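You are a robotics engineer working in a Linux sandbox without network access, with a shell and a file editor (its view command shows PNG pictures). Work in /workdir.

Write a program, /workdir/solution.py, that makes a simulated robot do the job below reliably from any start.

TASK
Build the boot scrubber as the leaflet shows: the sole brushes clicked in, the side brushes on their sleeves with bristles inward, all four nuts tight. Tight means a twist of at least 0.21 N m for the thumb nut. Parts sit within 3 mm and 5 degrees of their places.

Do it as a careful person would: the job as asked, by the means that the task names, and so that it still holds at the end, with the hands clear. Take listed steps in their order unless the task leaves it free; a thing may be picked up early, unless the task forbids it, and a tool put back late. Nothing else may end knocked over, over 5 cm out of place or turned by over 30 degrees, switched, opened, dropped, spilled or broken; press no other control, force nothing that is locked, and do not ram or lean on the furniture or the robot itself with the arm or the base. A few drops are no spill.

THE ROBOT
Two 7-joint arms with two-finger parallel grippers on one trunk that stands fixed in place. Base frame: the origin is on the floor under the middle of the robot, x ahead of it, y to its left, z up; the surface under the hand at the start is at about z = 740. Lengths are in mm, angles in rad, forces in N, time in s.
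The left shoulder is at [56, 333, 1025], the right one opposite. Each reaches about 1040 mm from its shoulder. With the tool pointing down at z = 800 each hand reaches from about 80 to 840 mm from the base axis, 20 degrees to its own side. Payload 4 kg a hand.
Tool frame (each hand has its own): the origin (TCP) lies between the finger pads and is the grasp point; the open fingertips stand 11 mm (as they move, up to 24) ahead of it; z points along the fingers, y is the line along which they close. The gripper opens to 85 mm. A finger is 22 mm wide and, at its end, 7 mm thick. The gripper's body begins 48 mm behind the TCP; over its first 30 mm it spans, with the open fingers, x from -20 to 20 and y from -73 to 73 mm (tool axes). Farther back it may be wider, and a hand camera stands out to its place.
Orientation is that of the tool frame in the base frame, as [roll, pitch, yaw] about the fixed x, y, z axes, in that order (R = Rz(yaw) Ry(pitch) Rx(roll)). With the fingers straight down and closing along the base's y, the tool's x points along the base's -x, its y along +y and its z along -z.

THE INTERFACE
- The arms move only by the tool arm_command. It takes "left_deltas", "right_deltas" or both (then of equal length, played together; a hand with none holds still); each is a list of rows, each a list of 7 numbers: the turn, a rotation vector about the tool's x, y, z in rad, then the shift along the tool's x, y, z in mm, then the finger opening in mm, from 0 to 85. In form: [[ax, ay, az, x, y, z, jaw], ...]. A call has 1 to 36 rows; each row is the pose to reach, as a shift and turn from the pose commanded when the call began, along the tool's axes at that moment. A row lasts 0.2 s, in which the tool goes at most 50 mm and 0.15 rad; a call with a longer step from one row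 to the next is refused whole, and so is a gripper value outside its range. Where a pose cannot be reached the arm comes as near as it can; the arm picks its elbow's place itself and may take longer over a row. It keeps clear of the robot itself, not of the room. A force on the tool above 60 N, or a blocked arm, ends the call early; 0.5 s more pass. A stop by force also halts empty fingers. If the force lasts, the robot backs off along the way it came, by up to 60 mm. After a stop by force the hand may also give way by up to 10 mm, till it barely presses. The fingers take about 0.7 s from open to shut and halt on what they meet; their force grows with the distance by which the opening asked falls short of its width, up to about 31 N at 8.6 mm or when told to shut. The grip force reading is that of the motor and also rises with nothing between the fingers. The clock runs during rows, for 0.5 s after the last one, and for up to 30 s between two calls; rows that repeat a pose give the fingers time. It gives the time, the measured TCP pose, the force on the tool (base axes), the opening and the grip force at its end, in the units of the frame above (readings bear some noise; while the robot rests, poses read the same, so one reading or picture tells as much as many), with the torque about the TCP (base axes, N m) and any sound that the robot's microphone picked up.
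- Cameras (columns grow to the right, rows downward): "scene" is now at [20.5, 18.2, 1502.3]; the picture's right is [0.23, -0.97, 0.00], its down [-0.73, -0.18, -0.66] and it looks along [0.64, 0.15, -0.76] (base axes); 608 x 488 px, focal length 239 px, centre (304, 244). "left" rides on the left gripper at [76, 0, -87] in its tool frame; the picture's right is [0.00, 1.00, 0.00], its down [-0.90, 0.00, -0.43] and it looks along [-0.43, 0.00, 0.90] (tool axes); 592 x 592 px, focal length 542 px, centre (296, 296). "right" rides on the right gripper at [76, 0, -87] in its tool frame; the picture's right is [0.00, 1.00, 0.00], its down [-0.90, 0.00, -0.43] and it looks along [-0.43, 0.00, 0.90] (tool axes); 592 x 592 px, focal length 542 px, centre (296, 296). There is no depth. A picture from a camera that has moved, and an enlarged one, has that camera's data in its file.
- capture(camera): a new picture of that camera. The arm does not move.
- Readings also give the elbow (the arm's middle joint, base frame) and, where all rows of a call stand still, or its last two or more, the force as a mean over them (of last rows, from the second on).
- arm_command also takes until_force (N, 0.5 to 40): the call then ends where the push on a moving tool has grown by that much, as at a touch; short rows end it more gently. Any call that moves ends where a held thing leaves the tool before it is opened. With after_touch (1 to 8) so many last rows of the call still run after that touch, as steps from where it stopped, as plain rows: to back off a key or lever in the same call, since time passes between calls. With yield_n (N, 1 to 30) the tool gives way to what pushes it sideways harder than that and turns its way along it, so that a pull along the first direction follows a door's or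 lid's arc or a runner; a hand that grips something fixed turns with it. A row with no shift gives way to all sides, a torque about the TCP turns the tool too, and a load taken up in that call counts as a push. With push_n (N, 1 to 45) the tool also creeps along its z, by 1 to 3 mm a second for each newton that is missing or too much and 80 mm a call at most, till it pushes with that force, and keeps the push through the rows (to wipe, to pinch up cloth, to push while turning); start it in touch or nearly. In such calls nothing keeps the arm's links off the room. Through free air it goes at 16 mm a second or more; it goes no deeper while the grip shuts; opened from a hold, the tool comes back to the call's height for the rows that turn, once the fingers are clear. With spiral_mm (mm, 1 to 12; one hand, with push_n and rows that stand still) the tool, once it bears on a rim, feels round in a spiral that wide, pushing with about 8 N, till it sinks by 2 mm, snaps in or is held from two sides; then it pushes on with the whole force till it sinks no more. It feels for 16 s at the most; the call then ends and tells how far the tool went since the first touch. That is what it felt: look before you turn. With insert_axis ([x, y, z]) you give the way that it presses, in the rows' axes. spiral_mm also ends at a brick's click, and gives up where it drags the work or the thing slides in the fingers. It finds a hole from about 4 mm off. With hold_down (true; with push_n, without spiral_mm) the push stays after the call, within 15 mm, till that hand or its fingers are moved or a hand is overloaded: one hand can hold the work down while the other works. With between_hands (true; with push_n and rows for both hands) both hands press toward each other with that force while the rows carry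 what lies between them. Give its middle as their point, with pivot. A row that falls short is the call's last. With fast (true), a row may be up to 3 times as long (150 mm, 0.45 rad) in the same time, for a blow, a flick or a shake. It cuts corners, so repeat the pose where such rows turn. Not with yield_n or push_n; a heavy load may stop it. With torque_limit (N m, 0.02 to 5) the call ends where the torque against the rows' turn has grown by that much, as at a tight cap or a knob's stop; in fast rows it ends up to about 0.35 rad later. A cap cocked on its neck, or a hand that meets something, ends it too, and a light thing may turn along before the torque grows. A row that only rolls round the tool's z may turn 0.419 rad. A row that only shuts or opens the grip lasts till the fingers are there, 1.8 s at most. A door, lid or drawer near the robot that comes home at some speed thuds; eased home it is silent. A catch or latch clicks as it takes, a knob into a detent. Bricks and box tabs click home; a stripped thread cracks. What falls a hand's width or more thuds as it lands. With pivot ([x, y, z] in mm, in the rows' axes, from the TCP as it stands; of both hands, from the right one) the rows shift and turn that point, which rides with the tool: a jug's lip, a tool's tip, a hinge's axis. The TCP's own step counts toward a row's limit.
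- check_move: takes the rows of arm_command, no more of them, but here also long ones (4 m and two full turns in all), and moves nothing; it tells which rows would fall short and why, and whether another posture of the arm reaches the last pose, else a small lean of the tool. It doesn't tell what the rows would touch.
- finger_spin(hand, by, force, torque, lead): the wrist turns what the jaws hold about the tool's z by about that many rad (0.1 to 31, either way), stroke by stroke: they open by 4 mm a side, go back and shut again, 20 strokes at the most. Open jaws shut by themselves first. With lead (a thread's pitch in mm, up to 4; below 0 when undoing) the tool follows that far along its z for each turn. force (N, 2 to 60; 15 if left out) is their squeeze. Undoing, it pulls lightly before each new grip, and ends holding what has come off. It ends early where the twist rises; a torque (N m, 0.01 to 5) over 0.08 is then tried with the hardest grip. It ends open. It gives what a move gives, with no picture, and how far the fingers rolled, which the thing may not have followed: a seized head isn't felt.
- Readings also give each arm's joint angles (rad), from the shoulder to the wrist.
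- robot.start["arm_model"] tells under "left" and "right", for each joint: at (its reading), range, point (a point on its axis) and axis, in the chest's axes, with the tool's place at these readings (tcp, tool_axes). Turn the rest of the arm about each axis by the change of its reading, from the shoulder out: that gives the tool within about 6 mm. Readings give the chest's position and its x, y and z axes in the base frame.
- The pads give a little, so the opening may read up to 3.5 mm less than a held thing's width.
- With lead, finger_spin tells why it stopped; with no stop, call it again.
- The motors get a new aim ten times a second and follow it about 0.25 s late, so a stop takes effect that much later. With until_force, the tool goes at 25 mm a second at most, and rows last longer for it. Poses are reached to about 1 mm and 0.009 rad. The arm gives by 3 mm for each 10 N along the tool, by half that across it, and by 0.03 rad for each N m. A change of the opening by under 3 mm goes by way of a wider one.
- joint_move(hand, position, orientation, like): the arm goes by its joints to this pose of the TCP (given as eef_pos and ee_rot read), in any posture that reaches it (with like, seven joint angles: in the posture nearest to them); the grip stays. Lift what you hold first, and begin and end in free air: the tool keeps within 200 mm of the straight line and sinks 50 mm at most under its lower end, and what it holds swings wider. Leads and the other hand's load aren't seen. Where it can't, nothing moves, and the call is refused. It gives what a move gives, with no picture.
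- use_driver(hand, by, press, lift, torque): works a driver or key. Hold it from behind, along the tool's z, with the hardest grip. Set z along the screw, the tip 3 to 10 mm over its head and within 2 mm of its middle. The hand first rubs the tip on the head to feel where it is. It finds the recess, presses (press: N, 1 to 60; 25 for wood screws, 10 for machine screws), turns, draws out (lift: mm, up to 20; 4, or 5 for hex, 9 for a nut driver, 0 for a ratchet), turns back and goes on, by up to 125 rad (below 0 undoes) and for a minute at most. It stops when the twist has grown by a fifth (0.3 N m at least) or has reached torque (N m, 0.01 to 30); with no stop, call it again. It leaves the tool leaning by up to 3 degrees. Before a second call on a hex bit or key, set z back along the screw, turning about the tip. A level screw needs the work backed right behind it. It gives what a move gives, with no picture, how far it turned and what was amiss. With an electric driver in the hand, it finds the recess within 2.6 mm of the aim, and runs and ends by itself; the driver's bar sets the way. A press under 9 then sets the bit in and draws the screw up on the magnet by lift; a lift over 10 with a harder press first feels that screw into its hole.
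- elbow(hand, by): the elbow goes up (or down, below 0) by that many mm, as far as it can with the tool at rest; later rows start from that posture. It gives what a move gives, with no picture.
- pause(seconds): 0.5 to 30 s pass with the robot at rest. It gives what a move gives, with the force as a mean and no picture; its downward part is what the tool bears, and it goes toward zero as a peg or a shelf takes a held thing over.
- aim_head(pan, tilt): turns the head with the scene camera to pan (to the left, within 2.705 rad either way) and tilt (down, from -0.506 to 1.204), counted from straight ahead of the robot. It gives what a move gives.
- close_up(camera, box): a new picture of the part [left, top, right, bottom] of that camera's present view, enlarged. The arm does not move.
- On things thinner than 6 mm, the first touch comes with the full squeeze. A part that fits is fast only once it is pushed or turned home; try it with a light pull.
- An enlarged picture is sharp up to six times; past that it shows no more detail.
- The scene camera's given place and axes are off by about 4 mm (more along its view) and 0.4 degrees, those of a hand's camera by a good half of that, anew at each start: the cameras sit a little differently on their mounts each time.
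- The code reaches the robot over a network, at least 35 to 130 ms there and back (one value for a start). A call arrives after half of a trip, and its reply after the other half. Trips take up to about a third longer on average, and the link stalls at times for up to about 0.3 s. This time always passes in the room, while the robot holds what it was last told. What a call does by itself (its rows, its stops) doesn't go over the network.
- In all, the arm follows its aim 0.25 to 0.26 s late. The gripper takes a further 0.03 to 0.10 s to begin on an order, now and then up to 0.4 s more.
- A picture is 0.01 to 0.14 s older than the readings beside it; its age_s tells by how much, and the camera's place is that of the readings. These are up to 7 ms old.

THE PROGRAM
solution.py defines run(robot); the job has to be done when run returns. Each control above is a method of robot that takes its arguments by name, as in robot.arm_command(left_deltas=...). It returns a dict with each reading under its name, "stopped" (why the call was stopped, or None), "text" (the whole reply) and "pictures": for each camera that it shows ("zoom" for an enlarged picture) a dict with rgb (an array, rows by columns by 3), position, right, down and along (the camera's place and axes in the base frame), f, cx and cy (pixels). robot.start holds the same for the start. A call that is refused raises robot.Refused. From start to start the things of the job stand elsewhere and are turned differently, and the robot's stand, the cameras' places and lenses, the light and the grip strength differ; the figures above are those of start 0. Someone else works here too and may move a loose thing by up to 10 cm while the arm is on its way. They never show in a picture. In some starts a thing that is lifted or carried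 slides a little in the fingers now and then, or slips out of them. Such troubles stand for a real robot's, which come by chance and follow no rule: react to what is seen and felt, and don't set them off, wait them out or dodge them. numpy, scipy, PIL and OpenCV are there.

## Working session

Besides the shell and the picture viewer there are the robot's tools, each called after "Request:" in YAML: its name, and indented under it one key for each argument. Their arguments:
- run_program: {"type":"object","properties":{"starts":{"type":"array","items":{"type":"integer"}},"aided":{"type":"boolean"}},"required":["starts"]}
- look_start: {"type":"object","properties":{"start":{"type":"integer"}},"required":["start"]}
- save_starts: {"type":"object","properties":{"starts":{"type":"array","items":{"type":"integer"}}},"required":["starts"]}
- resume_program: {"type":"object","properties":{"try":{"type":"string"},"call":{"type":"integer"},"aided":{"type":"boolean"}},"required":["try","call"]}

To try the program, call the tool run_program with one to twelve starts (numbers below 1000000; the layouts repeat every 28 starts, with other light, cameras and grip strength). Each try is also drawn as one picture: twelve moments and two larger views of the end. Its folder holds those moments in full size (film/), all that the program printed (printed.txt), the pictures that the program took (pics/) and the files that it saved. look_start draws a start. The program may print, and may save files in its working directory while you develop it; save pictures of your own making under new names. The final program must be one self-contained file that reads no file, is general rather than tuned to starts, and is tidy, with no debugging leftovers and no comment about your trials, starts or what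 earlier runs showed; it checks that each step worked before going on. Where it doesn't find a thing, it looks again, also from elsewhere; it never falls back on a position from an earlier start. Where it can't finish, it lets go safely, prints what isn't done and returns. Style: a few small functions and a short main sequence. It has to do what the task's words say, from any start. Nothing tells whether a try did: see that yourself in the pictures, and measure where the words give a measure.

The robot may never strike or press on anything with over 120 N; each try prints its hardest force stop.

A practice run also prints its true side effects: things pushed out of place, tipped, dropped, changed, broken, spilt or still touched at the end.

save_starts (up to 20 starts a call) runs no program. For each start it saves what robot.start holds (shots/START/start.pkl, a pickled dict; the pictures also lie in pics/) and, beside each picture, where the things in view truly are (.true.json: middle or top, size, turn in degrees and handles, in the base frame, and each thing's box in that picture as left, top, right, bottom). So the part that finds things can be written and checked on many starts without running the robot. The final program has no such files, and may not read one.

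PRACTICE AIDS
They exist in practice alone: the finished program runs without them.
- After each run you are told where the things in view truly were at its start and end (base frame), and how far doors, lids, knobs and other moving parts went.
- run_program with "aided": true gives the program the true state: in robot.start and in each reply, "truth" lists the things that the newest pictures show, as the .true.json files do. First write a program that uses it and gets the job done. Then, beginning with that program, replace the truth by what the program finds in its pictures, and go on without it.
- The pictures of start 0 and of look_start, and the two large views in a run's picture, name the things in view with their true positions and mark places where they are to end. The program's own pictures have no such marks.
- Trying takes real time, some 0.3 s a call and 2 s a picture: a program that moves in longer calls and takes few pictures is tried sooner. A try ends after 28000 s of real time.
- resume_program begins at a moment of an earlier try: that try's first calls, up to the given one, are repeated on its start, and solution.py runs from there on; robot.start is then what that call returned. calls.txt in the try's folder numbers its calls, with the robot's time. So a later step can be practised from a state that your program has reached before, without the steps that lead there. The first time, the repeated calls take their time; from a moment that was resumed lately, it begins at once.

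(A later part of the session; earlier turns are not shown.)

```bash
cd /workdir; ls; ls dev; cat dev/mk.sh; wc -l dev/p*.py
```

```text
__pycache__
dev
log.txt
mont.py
pics
runs
shots
solution.py
start0
tab.py
ba.py
ba0.pkl
c1.py
cmp.py
drop.py
e1.py
e2.py
e3.py
e4.py
e5.py
exp.py
lg.sh
lib0.py
log.py
map.py
marg.py
mk.sh
notight.py
ov.py
p1_geom.py
p2_things.py
p3_vision.py
p4_arm.py
p5_plan.py
p6_job.py
reach.py
smoke.py
snug.py
sub.py
sum.sh
t.py
tb.py
tcam.py
tf.py
th.py
thc.py
thv.py
tn.py
torque.py
tp.py
tpa.sh
ts.py
tst.py
tv.py
twist.py
util.py
vis0.py
#!/bin/sh
# mk.sh [extra files]  -> solution.py
cd /workdir/dev && cat p1_geom.py p2_things.py p3_vision.py p4_arm.py p5_plan.py p6_job.py "$@" > ../solution.py && python -m py_compile ../solution.py && wc -l ../solution.py
  103 dev/p1_geom.py
  148 dev/p2_things.py
  271 dev/p3_vision.py
  202 dev/p4_arm.py
  292 dev/p5_plan.py
  289 dev/p6_job.py
 1305 total
```

```bash
cd /workdir; cat dev/p1_geom.py dev/p2_things.py dev/p3_vision.py
```

```text
"""Builds the boot scrubber: sole brushes, sleeves, side brushes, thumb nuts. Lengths in mm, angles in rad."""
from contextlib import suppress
from copy import copy
from dataclasses import dataclass, field, replace
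from itertools import islice, product

import cv2
import numpy as np
from scipy.optimize import least_squares
from scipy.spatial import KDTree
from scipy.spatial.transform import Rotation

PI = np.pi
TABLE = 740.0
WORK_AREA = ((230, -720), (1050, 720))
UPPER_ARM, FOREARM, HAND = 420.9, 314.4, 309.5
HOME_JOINTS = [-0.74, 0.4, 0.0, 1.7, 0.0, 1.05, 0.0]
NUT_TORQUE, THREAD_PITCH = 0.3, 1.25
PATIENCE = 2400    # seconds for one part


class Trouble(Exception):
    """A step did not work out."""


# ---------------------------------------------------------------- geometry

def frame(shift=(0, 0, 0), turn=(0, 0, 0)):
    pose = np.eye(4)
    pose[:3, :3] = cv2.Rodrigues(np.array(turn, float))[0]
    pose[:3, 3] = shift
    return pose


def flat(x, y, z, yaw=0.0):
    return frame((x, y, z), (0, 0, yaw))


def apply(pose, points):
    return np.asarray(points, float) @ pose[:3, :3].T + pose[:3, 3]


def raised(pose, height):
    return flat(0, 0, height) @ pose


def distance(pose, other):
    return np.linalg.norm(pose[:3, 3] - other[:3, 3])


def unit(vector):
    return vector / (np.linalg.norm(vector) + 1e-9)


def wrap(angle):
    return (angle + PI) % (2 * PI) - PI


def tool_pose(point, heading, lean=(0, 0)):
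    """Fingers down, the camera looking toward the heading, then leaned about the tool's x and y."""
    return flat(*point, heading) @ np.diag([-1.0, 1, -1, 1]) @ frame(turn=(*lean, 0))


def heading_and_lean(pose):
    """The inverse of tool_pose."""
    up = -pose[:3, 2]
    swing = unit(np.cross([0, 0, 1], up)) * np.arccos(np.clip(up[2], -1, 1))
    level = frame(turn=-swing) @ pose
    return np.arctan2(-level[0, 1], level[1, 1]), (level[:3, :3].T @ swing)[:2]


def fingertip(opening):
    """How far the fingertips stand ahead of the TCP."""
    return np.sqrt(57.15 ** 2 - (opening / 2 - 5.2) ** 2) - 32.6


def prism(outline, low, high):
    """A convex solid, given as points round its foot and its top."""
    return np.array([[*point, z] for z in (low, high) for point in outline], float)


def box(length, width, low, high, x=0, y=0):
    corners = np.array([[1, 1], [-1, 1], [-1, -1], [1, -1], [1, 1]]) * [length / 2, width / 2] + [x, y]
    sides = [np.linspace(a, b, int(np.linalg.norm(b - a) / 9) + 1, endpoint=False)
             for a, b in zip(corners, corners[1:])]
    return prism(np.vstack(sides), low, high)


def cylinder(diameter, low, high, x=0, y=0):
    angles = np.linspace(0, 2 * PI, 36, endpoint=False)
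    return prism(np.c_[np.cos(angles), np.sin(angles)] * diameter / 2 + [x, y], low, high)


def grown(solid, margin):
    middle, half = solid.mean(0), np.ptp(solid, axis=0) / 2 + 1e-6
    return middle + (solid - middle) * np.maximum(1 + margin / half, 0)


def filled(solid):
    """Points all through a solid."""
    middle, size = solid.mean(0), np.ptp(solid, axis=0)
    layers = product(np.linspace(1, 0.2, int(min(size[:2]) / 20) + 1), np.linspace(-1, 1, int(size[2] / 14) + 2))
    return np.vstack([middle + (solid[:len(solid) // 2] - middle) * [across, across, up] for across, up in layers])


# ---------------------------------------------------------------- the things

@dataclass(eq=False)
class Hold:
    """A way to grip a thing."""
    cost: float
    tool: np.ndarray    # in the thing's frame
    width: float
    opening: float
    plain: bool         # fit for putting the thing into its place


@dataclass(eq=False)
class Kind:
    name: str
    body: np.ndarray
    colour: str
    marks: list = field(default_factory=list)      # (points, colour) that tell it from other things
    faces: list = field(default_factory=list)      # (outline on its top or foot, colour within, colour without)
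    bristles: list = field(default_factory=list)
    bulk: list = field(default_factory=list)       # further solids to keep clear of
    rests: list = field(default_factory=lambda: [np.eye(4)])    # ways to lie on the table, the most useful first
    twins: list = field(default_factory=lambda: [np.eye(4)])    # turns that leave it as it is
    holds: list = field(default_factory=list)
    slop: float = 0.4                              # by how much its outline may differ from this one
    entry: float = 0                               # height over its seat at which it first meets its place
    let_go: float = 0                              # height over its seat at which it is let go

    def __post_init__(self):
        self.cloud = np.vstack([filled(solid) for solid in (self.body, *self.bristles, *self.bulk)])
        self.footprint = self.cloud[np.unique((self.cloud / 12).round(), axis=0, return_index=True)[1]]
        self.size = np.ptp(self.body, axis=0).max()
        self.grain = np.clip(self.size / 30, 3.5, 8)
        self.holds.sort(key=lambda hold: hold.cost)

    def holds_for(self, rank):
        """The holds in which it can be put down in that rest."""
        def suits(tool):
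            return tool[2, 2] < -0.5 and abs(tool[2, 1]) < 0.65

        return [hold for hold in self.holds if any(suits(self.rests[rank] @ twin @ hold.tool) for twin in self.twins)]

    def marks_seen(self, pose, toward):
        """The marks, as far as the body does not hide them from an eye in that direction."""
        ray = np.arange(4, 100, 4)[:, None, None] * (toward @ pose[:3, :3]) - self.body.mean(0)
        seen = [(points[(abs(points + ray) > np.ptp(self.body, axis=0) / 2 - 2.5).any(2).all(0)], colour)
                for points, colour in self.marks]
        return [(points, colour) for points, colour in seen if len(points) > 9]

    def turns(self, rest, step):
        """The rest, turned on the table in every way that makes a difference."""
        def same(yaw):
            return any(abs(rest @ twin - flat(0, 0, 0, yaw) @ rest)[:3, :3].max() < 0.01 for twin in self.twins)

        period = next(yaw for yaw in (PI / 8, PI, 2 * PI) if same(yaw))
        return [flat(0, 0, 0, yaw) @ rest for yaw in (np.arange(0, period, step) if period > 1 else [0])]


@dataclass(eq=False)
class Thing:
    kind: Kind
    pose: np.ndarray

    @property
    def cloud(self):
        return apply(self.pose, self.kind.cloud)

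    @property
    def solids(self):
        return [apply(self.pose, solid) for solid in (self.kind.body, *self.kind.bristles)]

    @property
    def middle(self):
        return apply(self.pose, self.kind.body.mean(0))

    def gap(self, other):
        return np.linalg.norm(self.middle - other.middle)


def holes(diameter, height, colour, spots=((0, 0),)):
    return [(cylinder(diameter, z, z, *spot), "any", colour) for z in (0, height) for spot in spots]


def holds(width, heights, pitches=(0,), headings=(0,), shifts=(0,), rolls=(0,), rest=None):
    """Grips with the fingertips at those heights over the table, and so far from the middle toward the camera."""
    found = []
    for height, heading, shift, pitch, roll in product(heights, headings, shifts, np.radians(pitches), np.radians(rolls)):
        opening = width * np.cos(roll) + 45 * abs(np.sin(roll)) + 13
        lowest = 3 + 11 * abs(np.sin(pitch)) + (opening / 2 + 7) * abs(np.sin(roll))
        tool = (flat(0, 0, 0, heading) @ frame((-shift, 0, max(height, lowest)), (roll, 0, 0))
                @ tool_pose((0, 0, 0), 0, (0, pitch)) @ frame((0, 0, -fingertip(width))))
        cost = 5 * abs(pitch) + 10 * abs(roll) + abs(shift) / 20 + abs(height - heights[0]) / 3
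        plain = rest is None and pitch == roll == 0 and shift >= 0 and height == heights[0]
        found.append(Hold(cost, tool if rest is None else np.linalg.inv(rest) @ tool, width, opening, plain))
    return found


HALF_TURN = [np.eye(4), flat(0, 0, 0, PI)]
ALL_ROUND = [flat(0, 0, 0, yaw) for yaw in np.arange(16) * PI / 8]
LEANS = dict(pitches=(0, 12, 24, 36, 48), rolls=(0, -8, 8, -16, 16, -24, 24), shifts=(0, -25, 25))
FALLEN = dict(pitches=(0, 24, 45), rolls=(0, -16, 16, -30, 30), headings=(0, PI), shifts=(0, -25, 25, -40))
POSTS = list(product((-92, 92), (-66, 66)))

PLATE = Kind("plate", box(240, 210, 0, 7), "green", twins=HALF_TURN,
             bulk=[box(130, 174, 9, 15)] + [cylinder(8, 9, 119, x, y) for x, y in POSTS])
FRAME = Kind("frame", box(127, 39, 9, 15), "green", twins=HALF_TURN, holds=holds(39, [11], (0, 12, 24)))
BOARD = Kind("peg board", box(246, 68, 0, 6), "wood", twins=HALF_TURN, bulk=[box(195, 8, 8, 24)])
# The leaflet is known by its dark picture of the scrubber from above.
LEAFLET = Kind("leaflet", box(118, 103, 0, 0, 128, 64.5), "ink", bulk=[box(420, 297, -15, 0, 0, 148)], slop=3,
               marks=[(np.vstack([box(36, 1, 0, 0, 128, y) for y in (48, 81)]), "green"),
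                      (np.vstack([box(1, 70, 0, 0, x, 64.5) for x in (83, 173)]), "wood")],
               rests=[frame(turn=(1.1, 0, 0))])

# A part that has fallen over is righted by way of its second rest: on its end or edge.
SOLE_RESTS = [np.eye(4), frame((-22, 0, 62.4), (0, 1.728, 0)), frame((0, 22.3, 18.3), (1.693, 0, 0)), frame((0, 0, 45), (PI, 0, 0))]
SOLE = Kind("sole brush", box(119.5, 31.7, 0.3, 19.7), "wood", bristles=[box(110, 25, 20, 45)], entry=7,
            marks=[(box(96, 12, 32, 38), "dark"), (box(96, 16, 0, 2), "wood")], rests=SOLE_RESTS, twins=HALF_TURN,
            holds=holds(32, (10, 15), **LEANS) + holds(32, (24, 32), **FALLEN, rest=SOLE_RESTS[3])
            + holds(45, (12, 18), **FALLEN, rest=frame((0, 22.5, 16), (PI / 2, 0, 0))))

SLEEVE_RESTS = [np.eye(4), frame((-25, 0, 10), (0, PI / 2, 0))]
SLEEVE = Kind("sleeve", cylinder(19.9, 0.4, 49.6), "red", faces=holes(9.4, 49, "red"), entry=110, let_go=9.5,
              rests=SLEEVE_RESTS, twins=ALL_ROUND + [frame((0, 0, 50), (0, PI, 0)) @ twin for twin in ALL_ROUND],
              holds=holds(20, [36], (0, 15, 30)) + holds(20, (30, 22), (45, 55, -45, -55))
              + holds(20, (4, 8, 12), (0, 15, 30), shifts=(0, -15, 15), rest=SLEEVE_RESTS[1])
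              + holds(50, (4, 10), headings=[PI / 2], rest=SLEEVE_RESTS[1]))

SIDE_RESTS = [np.eye(4), frame((-22, 0, 95), (0, PI / 2, 0)), frame((0, 22, 28), (PI / 2, 0, 0)), frame((0, -22, 28), (-PI / 2, 0, 0))]
SIDE = Kind("side brush", box(190, 28, 0, 44, y=-14), "wood", bristles=[box(108, 28, 6, 38, y=14)], entry=60,
            marks=[(box(90, 2, 10, 34, y=23), "ink"), (box(180, 18, 44, 44, y=-14), "wood")],
            faces=[(box(190, 28, 44, 44, y=-14), "wood", "any"), *holes(10, 44, "wood", ((-66, -14), (66, -14)))],
            rests=SIDE_RESTS, twins=[np.eye(4), frame((0, 0, 44), (0, PI, 0))],
            holds=holds(56, (22, 30), headings=(0, PI), **LEANS) + holds(44, (12, 20), **FALLEN, rest=SIDE_RESTS[2])
            + holds(44, (34, 42), **FALLEN, rest=SIDE_RESTS[3]))

NUT_RESTS = [np.eye(4), frame((-10, 0, 15), (0, PI / 2, 0)), frame((0, 0, 16), (PI, 0, 0))]
NUT = Kind("nut", cylinder(29.4, 4.5, 15.8), "yellow", bulk=[cylinder(16, 0, 4.5)], entry=16, let_go=7.5,
           faces=[(cylinder(29.2, 16, 16), "yellow", "any"), (cylinder(16, 0, 0), "yellow", "any"), *holes(9, 16, "yellow")],
           rests=NUT_RESTS, twins=ALL_ROUND,
           holds=holds(30, (4, 9, 12), (0, 6, 12, 24)) + holds(30, [4], (36, 45), shifts=[4])
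           + holds(30, (3, 7), (0, 12, 24), rest=NUT_RESTS[2]) + holds(30, [3], (36, 45), shifts=[4], rest=NUT_RESTS[2]))

# Where the parts belong, in the plate's frame and in the leaflet's order.
PLACES = ([Thing(SOLE, flat(0, y, 9)) for y in (-66, 0, 66)] + [Thing(SLEEVE, flat(x, y, 9)) for x, y in POSTS]
          + [Thing(SIDE, flat(78 * side, 0, 59, side * PI / 2)) for side in (-1, 1)]
          + [Thing(NUT, flat(x, y, 103)) for x, y in POSTS])


# ---------------------------------------------------------------- seeing

def camera_pose(picture):
    pose = np.eye(4)
    pose[:3] = np.column_stack([picture[key] for key in ("right", "down", "along", "position")])
    return pose


class View:
    """A white-balanced picture, sorted into colours, with its camera."""

    def __init__(self, picture, pose):
        self.pose, self.f = pose, picture["f"]
        self.centre = np.array([picture["cx"], picture["cy"]]) - 0.5
        pixels = picture["rgb"][::4, ::4].reshape(-1, 3).astype(float)
        greys = pixels[np.ptp(pixels, axis=1) <= 0.3 * pixels.max(1)]
        white = np.median(greys[greys.sum(1) >= np.percentile(greys.sum(1), 70)], axis=0)
        self.rgb = (picture["rgb"] / (white + 1)).astype(np.float32)
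        hue, saturation, value = cv2.split(cv2.cvtColor(cv2.GaussianBlur(self.rgb, (0, 0), 0.7), cv2.COLOR_RGB2HSV))
        warm = (hue > 15) & (hue < 62) & (saturation > 0.3) & (value > 0.2)
        tuft_gap = np.ones([int(3 * self.f / max(pose[2, 3] - TABLE, 150)) * 2 + 1] * 2, np.uint8)
        self.colours = {
            "any": value >= 0,
            "dark": cv2.morphologyEx(np.uint8(value < 0.3), cv2.MORPH_CLOSE, tuft_gap) > 0,
            "pale": (saturation < 0.2) & (value > 0.55),
            "ink": (saturation > 0.22) | (value < 0.4),
            "green": (hue > 85) & (hue < 168) & (saturation > 0.13) & (value > 0.08) & (value < 0.8),
            "red": ((hue < 14) | (hue > 345)) & (saturation > 0.3) & (value > 0.15),
            "wood": warm,
            "yellow": warm & (hue + 30 * saturation > 55.5),
        }
        self.hidden = np.zeros(value.shape, np.uint8)

    def project(self, points):
        local = (points - self.pose[:3, 3]) @ self.pose[:3, :3]
        return self.centre + self.f * local[..., :2] / np.maximum(local[..., 2:], 20)

    def read(self, mask, points, beyond=False):
        """The mask's value where the points show."""
        column, row = np.moveaxis(np.floor(self.project(points) + 0.5).astype(int), -1, 0)
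        within = (column >= 0) & (row >= 0) & (column < mask.shape[1]) & (row < mask.shape[0])
        return np.where(within, mask[row * within, column * within], beyond)

    def shade(self, mask, solids):
        for solid in solids:
            cv2.fillConvexPoly(mask, cv2.convexHull(self.project(solid).round().astype(np.int32)), 1)
        return mask


def sample(image, pixels):
    return cv2.remap(image.astype(np.float32), pixels.astype(np.float32), None, cv2.INTER_LINEAR)


def silhouette(view, solid):
    """Points of a solid along its outline in the picture, and the outline's outward normals there."""
    pixels = view.project(solid)
    start = cv2.convexHull(pixels.astype(np.float32), returnPoints=False)[:, 0]
    end = np.roll(start, -1)
    steps = pixels[end] - pixels[start]
    lengths = np.linalg.norm(steps, axis=1) + 1e-9
    ends = np.cumsum(lengths)
    along = np.linspace(0, ends[-1], int(np.clip(ends[-1] / 5, 30, 300)), endpoint=False)
    side = np.searchsorted(ends, along, "right")
    share = ((ends[side] - along) / lengths[side])[:, None]
    return share * solid[start[side]] + (1 - share) * solid[end[side]], (steps / lengths[:, None])[side, ::-1] * [1, -1]


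def find_edges(view, pixels, normals, within, without, reach):
    """For each pixel, how far along its normal one colour gives way to the other (NaN if nowhere near)."""
    offsets = np.arange(-reach - 4, reach + 4.1, 0.5)
    lines = pixels[:, None] + offsets[:, None] * normals[:, None]
    inner, outer = sample(within, lines), sample(without, lines)
    rgb = sum(sample(view.rgb, lines + aside * normals[:, None, ::-1] * [1, -1]) for aside in (-1, 0, 1)) / 3
    strength = (np.linalg.norm(rgb[:, 9:-7] - rgb[:, 7:-9], axis=2) * np.exp(-0.5 * (offsets[8:-8] / (reach + 1)) ** 2)
                * np.minimum(inner[:, 3:-13], inner[:, 1:-15]) * np.minimum(outer[:, 13:-3], outer[:, 15:-1]))
    best = strength.argmax(1) + 8
    slopes = np.diff(rgb[np.arange(len(pixels))[:, None], best[:, None] + np.arange(-4, 5)], axis=1)
    weights = np.maximum((slopes * slopes[:, 2:6].sum(1, keepdims=True)).sum(2), 0) ** 2 + 1e-15
    found = offsets[best] + weights @ np.arange(-1.75, 2, 0.5) / weights.sum(1)
    return np.where(strength.max(1) > 0.025, found, np.nan)


def match_outline(view, kind, pose, reach):
    """The kind's outline points that should show, with their normals and the pixels of the edges near them."""
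    colours, matches = view.colours, []
    reach = int(2 + reach * view.f / distance(pose, view.pose))
    covered = view.shade(view.hidden.copy(), Thing(kind, pose).solids[1:])
    rim = colours["wood" if kind is NUT else kind.colour]
    outlines = [(kind.body, rim, np.where(rim, 0.25, 1 - 0.4 * colours["dark"]), covered)]
    for face, within, without in kind.faces:
        if unit(view.pose[:3, 3] - apply(pose, face.mean(0))) @ pose[:3, 2] * (1 if face[0, 2] else -1) > 0.4:
            outlines.append((face, colours[within], colours[without], view.hidden))
    for solid, within, without, hidden in outlines:
        points, normals = silhouette(view, apply(pose, solid))
        pixels = view.project(points)
        pixels += find_edges(view, pixels, normals, within, without, reach)[:, None] * normals
        matches.append(np.c_[apply(np.linalg.inv(pose), points), normals, pixels][view.read(hidden, points, 1) == 0])
    return np.vstack(matches)


def misses(view, pose, matches):
    """In pixels, how far each outline point lies from its edge; large where it has none."""
    gaps = ((view.project(apply(pose, matches[:, :3])) - matches[:, 5:]) * matches[:, 3:5]).sum(1)
    return np.nan_to_num(gaps, nan=50)


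def fit_outline(views, kind, place, spread, reach):
    """Finds the numbers, each about 0 give or take its spread, for which the pose place(numbers, view) fits.

    Also returns the share of the outline that bears them out in the worst view (of four or more, the second worst).
    """
    def gaps(scaled):
        return [misses(view, place(scaled * spread, view), found) for view, found in zip(views, matches)]

    def residuals(scaled):
        miss = np.concatenate(gaps(scaled)) / (0.6 + near)
        return np.r_[(0.6 + near) * np.sign(miss) * np.sqrt(np.log1p(miss ** 2)), scaled]

    best = np.zeros(len(spread))
    for near in reach * np.array([1, 0.6, 0.3, 0.12, 0.05]):
        matches = [match_outline(view, kind, place(best * spread, view), near) for view in views]
        best = least_squares(residuals, best, x_scale="jac", max_nfev=12).x
    hits = [abs(gap) < 1 + kind.slop * view.f / distance(place(best * spread, view), view.pose)
            for view, gap in zip(views, gaps(best))]
    return best * spread, sorted(hit.sum() / max(len(hit), 12) for hit in hits)[len(hits) // 4]


def refine(views, thing, reach, rise=0.01, tilt=1e-5):
    """The better pose of a thing that may be about so much off sideways, upward and in tilt, and how well that fits."""
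    def place(numbers, _=None):
        return frame(thing.middle + numbers[:3], numbers[3:]) @ flat(*-thing.middle) @ thing.pose

    numbers, support = fit_outline(views, thing.kind, place, np.array([reach, reach, rise, tilt, tilt, reach / 50]), reach)
    return place(numbers), support


def candidates(views, kind, turns, middles):
    """Poses, each one of the turns about one of the middles, at which the kind's colours show; the likeliest first."""
    def share(colour, points, beyond=False):
        return np.mean([view.read(mask[colour], points, beyond) for view, mask in zip(views, masks)], axis=(0, -1))

    masks = [dict(colours, own=colours[kind.colour] | (colours["dark"] | colours["wood"]) & bool(kind.bristles),
                  new=colours[kind.colour] & (view.hidden == 0)) for view in views for colours in [view.colours]]
    toward = unit(sum(unit(view.pose[:3, 3] - middles.mean(0)) for view in views))
    middles, centre, ranked = middles[share("own", middles[:, None]) > 0.7], kind.body.mean(0), []
    middles = middles[share("new", middles[:, None] + grown(kind.body, -2)[::8] - centre) > 0] if len(views) > 1 else middles
    for turn in turns:
        spots, score = middles - apply(turn, centre), np.ones(len(middles))
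        for points, colour in [*kind.marks_seen(turn, toward), (grown(kind.body, -kind.grain), "own")]:
            score = score * share(colour, spots[:, None] + apply(turn, points[::len(points) // 24 + 1]))
            spots, score = spots[score > 0.5], score[score > 0.5]
        alone = 1 - share("own", spots[:, None] + apply(turn, grown(kind.body, kind.grain)), True)
        ranks = score ** 2 * alone * np.minimum(4 * share("new", spots[:, None] + apply(turn, grown(kind.body, -2))), 1)
        ranked += [(rank, spot, turn) for rank, spot in zip(ranks, spots) if rank > 0.12]
    ranked.sort(key=lambda entry: -entry[0])
    return np.array([flat(*spot) @ turn for _, spot, turn in ranked[:20000]]).reshape(-1, 4, 4)


def likeness(view, sole):
    """How well wood and bristles lie in the picture as they would for that sole brush; about 1 for the right pose."""
    block, bristles, around = (view.shade(np.zeros_like(view.hidden), [solid]) > view.hidden
                               for solid in (*sole.solids, apply(sole.pose, box(128, 48, -8, 53))))
    if (view.pose[:3, 3] - apply(sole.pose, (0, 0, 20))) @ sole.pose[:3, 2] < 0:
        bristles &= ~block
    dark, wood = view.colours["dark"], view.colours["wood"]
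    agreed, shown = np.where(bristles, dark, block & wood & ~dark), (block | bristles | dark | wood) & around
    return agreed.sum() / (0.69 * shown.sum() + 1)


def true_side_up(view, nut):
    """The pose of a nut that lies flat, turned over if need be: its top is smooth, and its foot has a hub."""
    upright = nut.pose[2, 2] > 0
    rings = np.stack([cylinder(diameter, 16 * upright, 0)[:36] for diameter in range(13, 24)])
    shades = sample(view.rgb.sum(2), view.project(apply(nut.pose, rings)))
    smooth = np.median(np.ptp(shades, axis=0) / shades.mean(0)) < 0.1
    return nut.pose if smooth == upright else nut.pose @ NUT_RESTS[2]


def fits(views, kind, poses, tries, **slack):
    """(support, thing) for the first so many of the poses that differ, each refined."""
    found, marks = [], np.c_[kind.body[::len(kind.body) // 4], np.ones(4)].T
    while len(poses) and len(found) < tries:
        pose, support = refine(views, Thing(kind, poses[0]), np.clip(kind.size / 7, 8, 16), **slack)
        in_sight = np.mean([view.read(view.hidden, apply(pose, kind.body), 1) == 0 for view in views])
        if kind is SOLE:
            support *= np.median([likeness(view, Thing(kind, pose)) for view in views]) ** 2
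        found.append((support * min(in_sight / 0.45, 1), Thing(kind, pose)))
        taken = views[0].shade(np.zeros_like(views[0].hidden), [apply(pose, kind.body)] * int(support > 0.85))
        unlike = np.min([abs((poses - poses[0] @ twin) @ marks).max(axis=(1, 2)) for twin in kind.twins], axis=0)
        poses = poses[(unlike > 12 + kind.size / 12) & (views[0].read(taken, (poses @ marks.mean(1))[:, :3]) == 0)]
    return found


def detect(view, kind, area, count, rise, expected=()):
    """Up to so many things of a kind on the table within the area (two corners), the surest first."""
    ranked = [(support + 0.02, thing) for pose in expected for support, thing in fits([view], kind, pose[None], 1, rise=rise)]
    for rank, rest in enumerate(kind.rests):
        level = TABLE + apply(rest, kind.body.mean(0))[2]
        grid = np.mgrid[area[0][0]:area[1][0]:kind.grain, area[0][1]:area[1][1]:kind.grain, level:level + 1].reshape(3, -1).T
        poses = candidates([view], kind, kind.turns(rest, 0.2 if kind.size < 60 else 0.09), grid)
        doubt = (0.12 if kind.bristles else 0.04) * (rank > 0)
        ranked += [(support - doubt, thing) for support, thing in fits([view], kind, poses, count + 4, rise=rise)]
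    found, taken = [], view.hidden.copy()
    for support, thing in sorted(ranked, key=lambda fit: -fit[0]):
        if support > 0.62 and not view.read(taken, thing.middle, 1):
            found.append(thing)
            view.shade(taken, thing.solids[:1])
    return found[:count]


def detect_stray(views, kind, spot, known):
    """A thing of this kind near the spot, not among the known ones, that lies on anything and in any way; or None."""
    def could_lie_so(thing):
        height = thing.cloud[:, 2].min() - TABLE
        return (-5 < min(height, others.query(thing.cloud)[0].min()) < 10 and others.query(thing.middle)[0] > 3
                and min(map(thing.gap, known)) > 12)

    others = KDTree(np.vstack([thing.cloud for thing in known]))
    grid = np.mgrid[-200:200:kind.grain, -200:200:kind.grain, 8:135:6].reshape(3, -1).T + [*spot[:2], TABLE]
    grid = grid[others.query(grid, distance_upper_bound=7)[0] > 7]
    rests = [frame(turn=(0, pitch, 0)) @ frame(turn=(roll, 0, 0))
             for pitch in np.radians(np.arange(-80, 81, 20) if kind.bristles else [0])
             for roll in np.arange(0, 2 * PI, PI / 4 if kind.bristles else PI / 8)]
    poses = candidates(views, kind, [flat(0, 0, 0, yaw) @ rest for yaw in np.arange(0, PI, 0.15) for rest in rests], grid)
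    ranked = [fit for up in (1, 0, -1) for fit in fits(views, kind, poses[poses[:, 2, 2].round() == up], 7, rise=8, tilt=0.3)]
    ranked.sort(key=lambda fit: -fit[0])
    return next((thing for support, thing in ranked if support > 0.62 and could_lie_so(thing)), None)


def table_extent(view, points):
    """Two corners of the stretch of table on which the points lie, carried on to its sides."""
    extent = np.array([points.min(0), points.max(0)])[:, :2]
    for corner, step in zip(extent, (-10, 10)):
        line = np.c_[extent[0, 0] + np.arange(100, 450, 10), np.zeros(35), np.full(35, TABLE)]
        while view.read(view.colours["pale"], line + [0, corner[1] + 3 * step, 0]).mean() > 0.3:
            corner[1] += step
    return extent


def table_view(robot, correction):
    """One sharp picture of the whole table, pieced together from close-ups of the scene camera."""
    whole, scale = robot.capture(camera="scene")["pictures"]["scene"], 2.6
    mosaic = {key: whole[key] * scale for key in ("f", "cx", "cy")}
    mosaic["rgb"] = cv2.resize(whole["rgb"], None, fx=scale, fy=scale, interpolation=cv2.INTER_CUBIC)
    view = View(whole, camera_pose(whole) @ correction)
    for y in (420, -420, 0):
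        corners = view.project(np.array([(x, y + side, z) for x, z in ((270, TABLE), (980, 850)) for side in (-280, 280)]))
        corners = corners.clip(0, whole["rgb"].shape[1::-1])
        part = robot.close_up(camera="scene", box=[*map(int, corners.min(0)), *map(int, corners.max(0))])["pictures"]["zoom"]
        zoom = mosaic["f"] / part["f"]
        shift = [mosaic[key] - 0.5 - zoom * (part[key] - 0.5) for key in ("cx", "cy")]
        cv2.warpAffine(part["rgb"], np.c_[np.eye(2) * zoom, shift], mosaic["rgb"].shape[1::-1], mosaic["rgb"],
                       borderMode=cv2.BORDER_TRANSPARENT)
    return View(mosaic, view.pose)


def calibrate(views, plate, plate_slack, mount_slack):
    """The plate's pose and the correction to the camera's mount with which the pictures agree."""
    def moved(numbers):
        return plate.pose @ flat(*numbers[:2], 0, numbers[2])

    def place(numbers, view):
        return view.pose @ frame(numbers[3:6], numbers[6:]) @ np.linalg.inv(view.pose) @ moved(numbers)

    spread = np.r_[plate_slack * np.array([1, 1, 0.005]), mount_slack * np.array([.5, .5, 1, .001, .001, .001])]
    numbers, support = fit_outline(views, plate.kind, place, spread, 25)
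    if support < 0.5:
        raise Trouble("the plate is not where it was")
    return moved(numbers), np.linalg.inv(frame(numbers[3:6], numbers[6:]))
```

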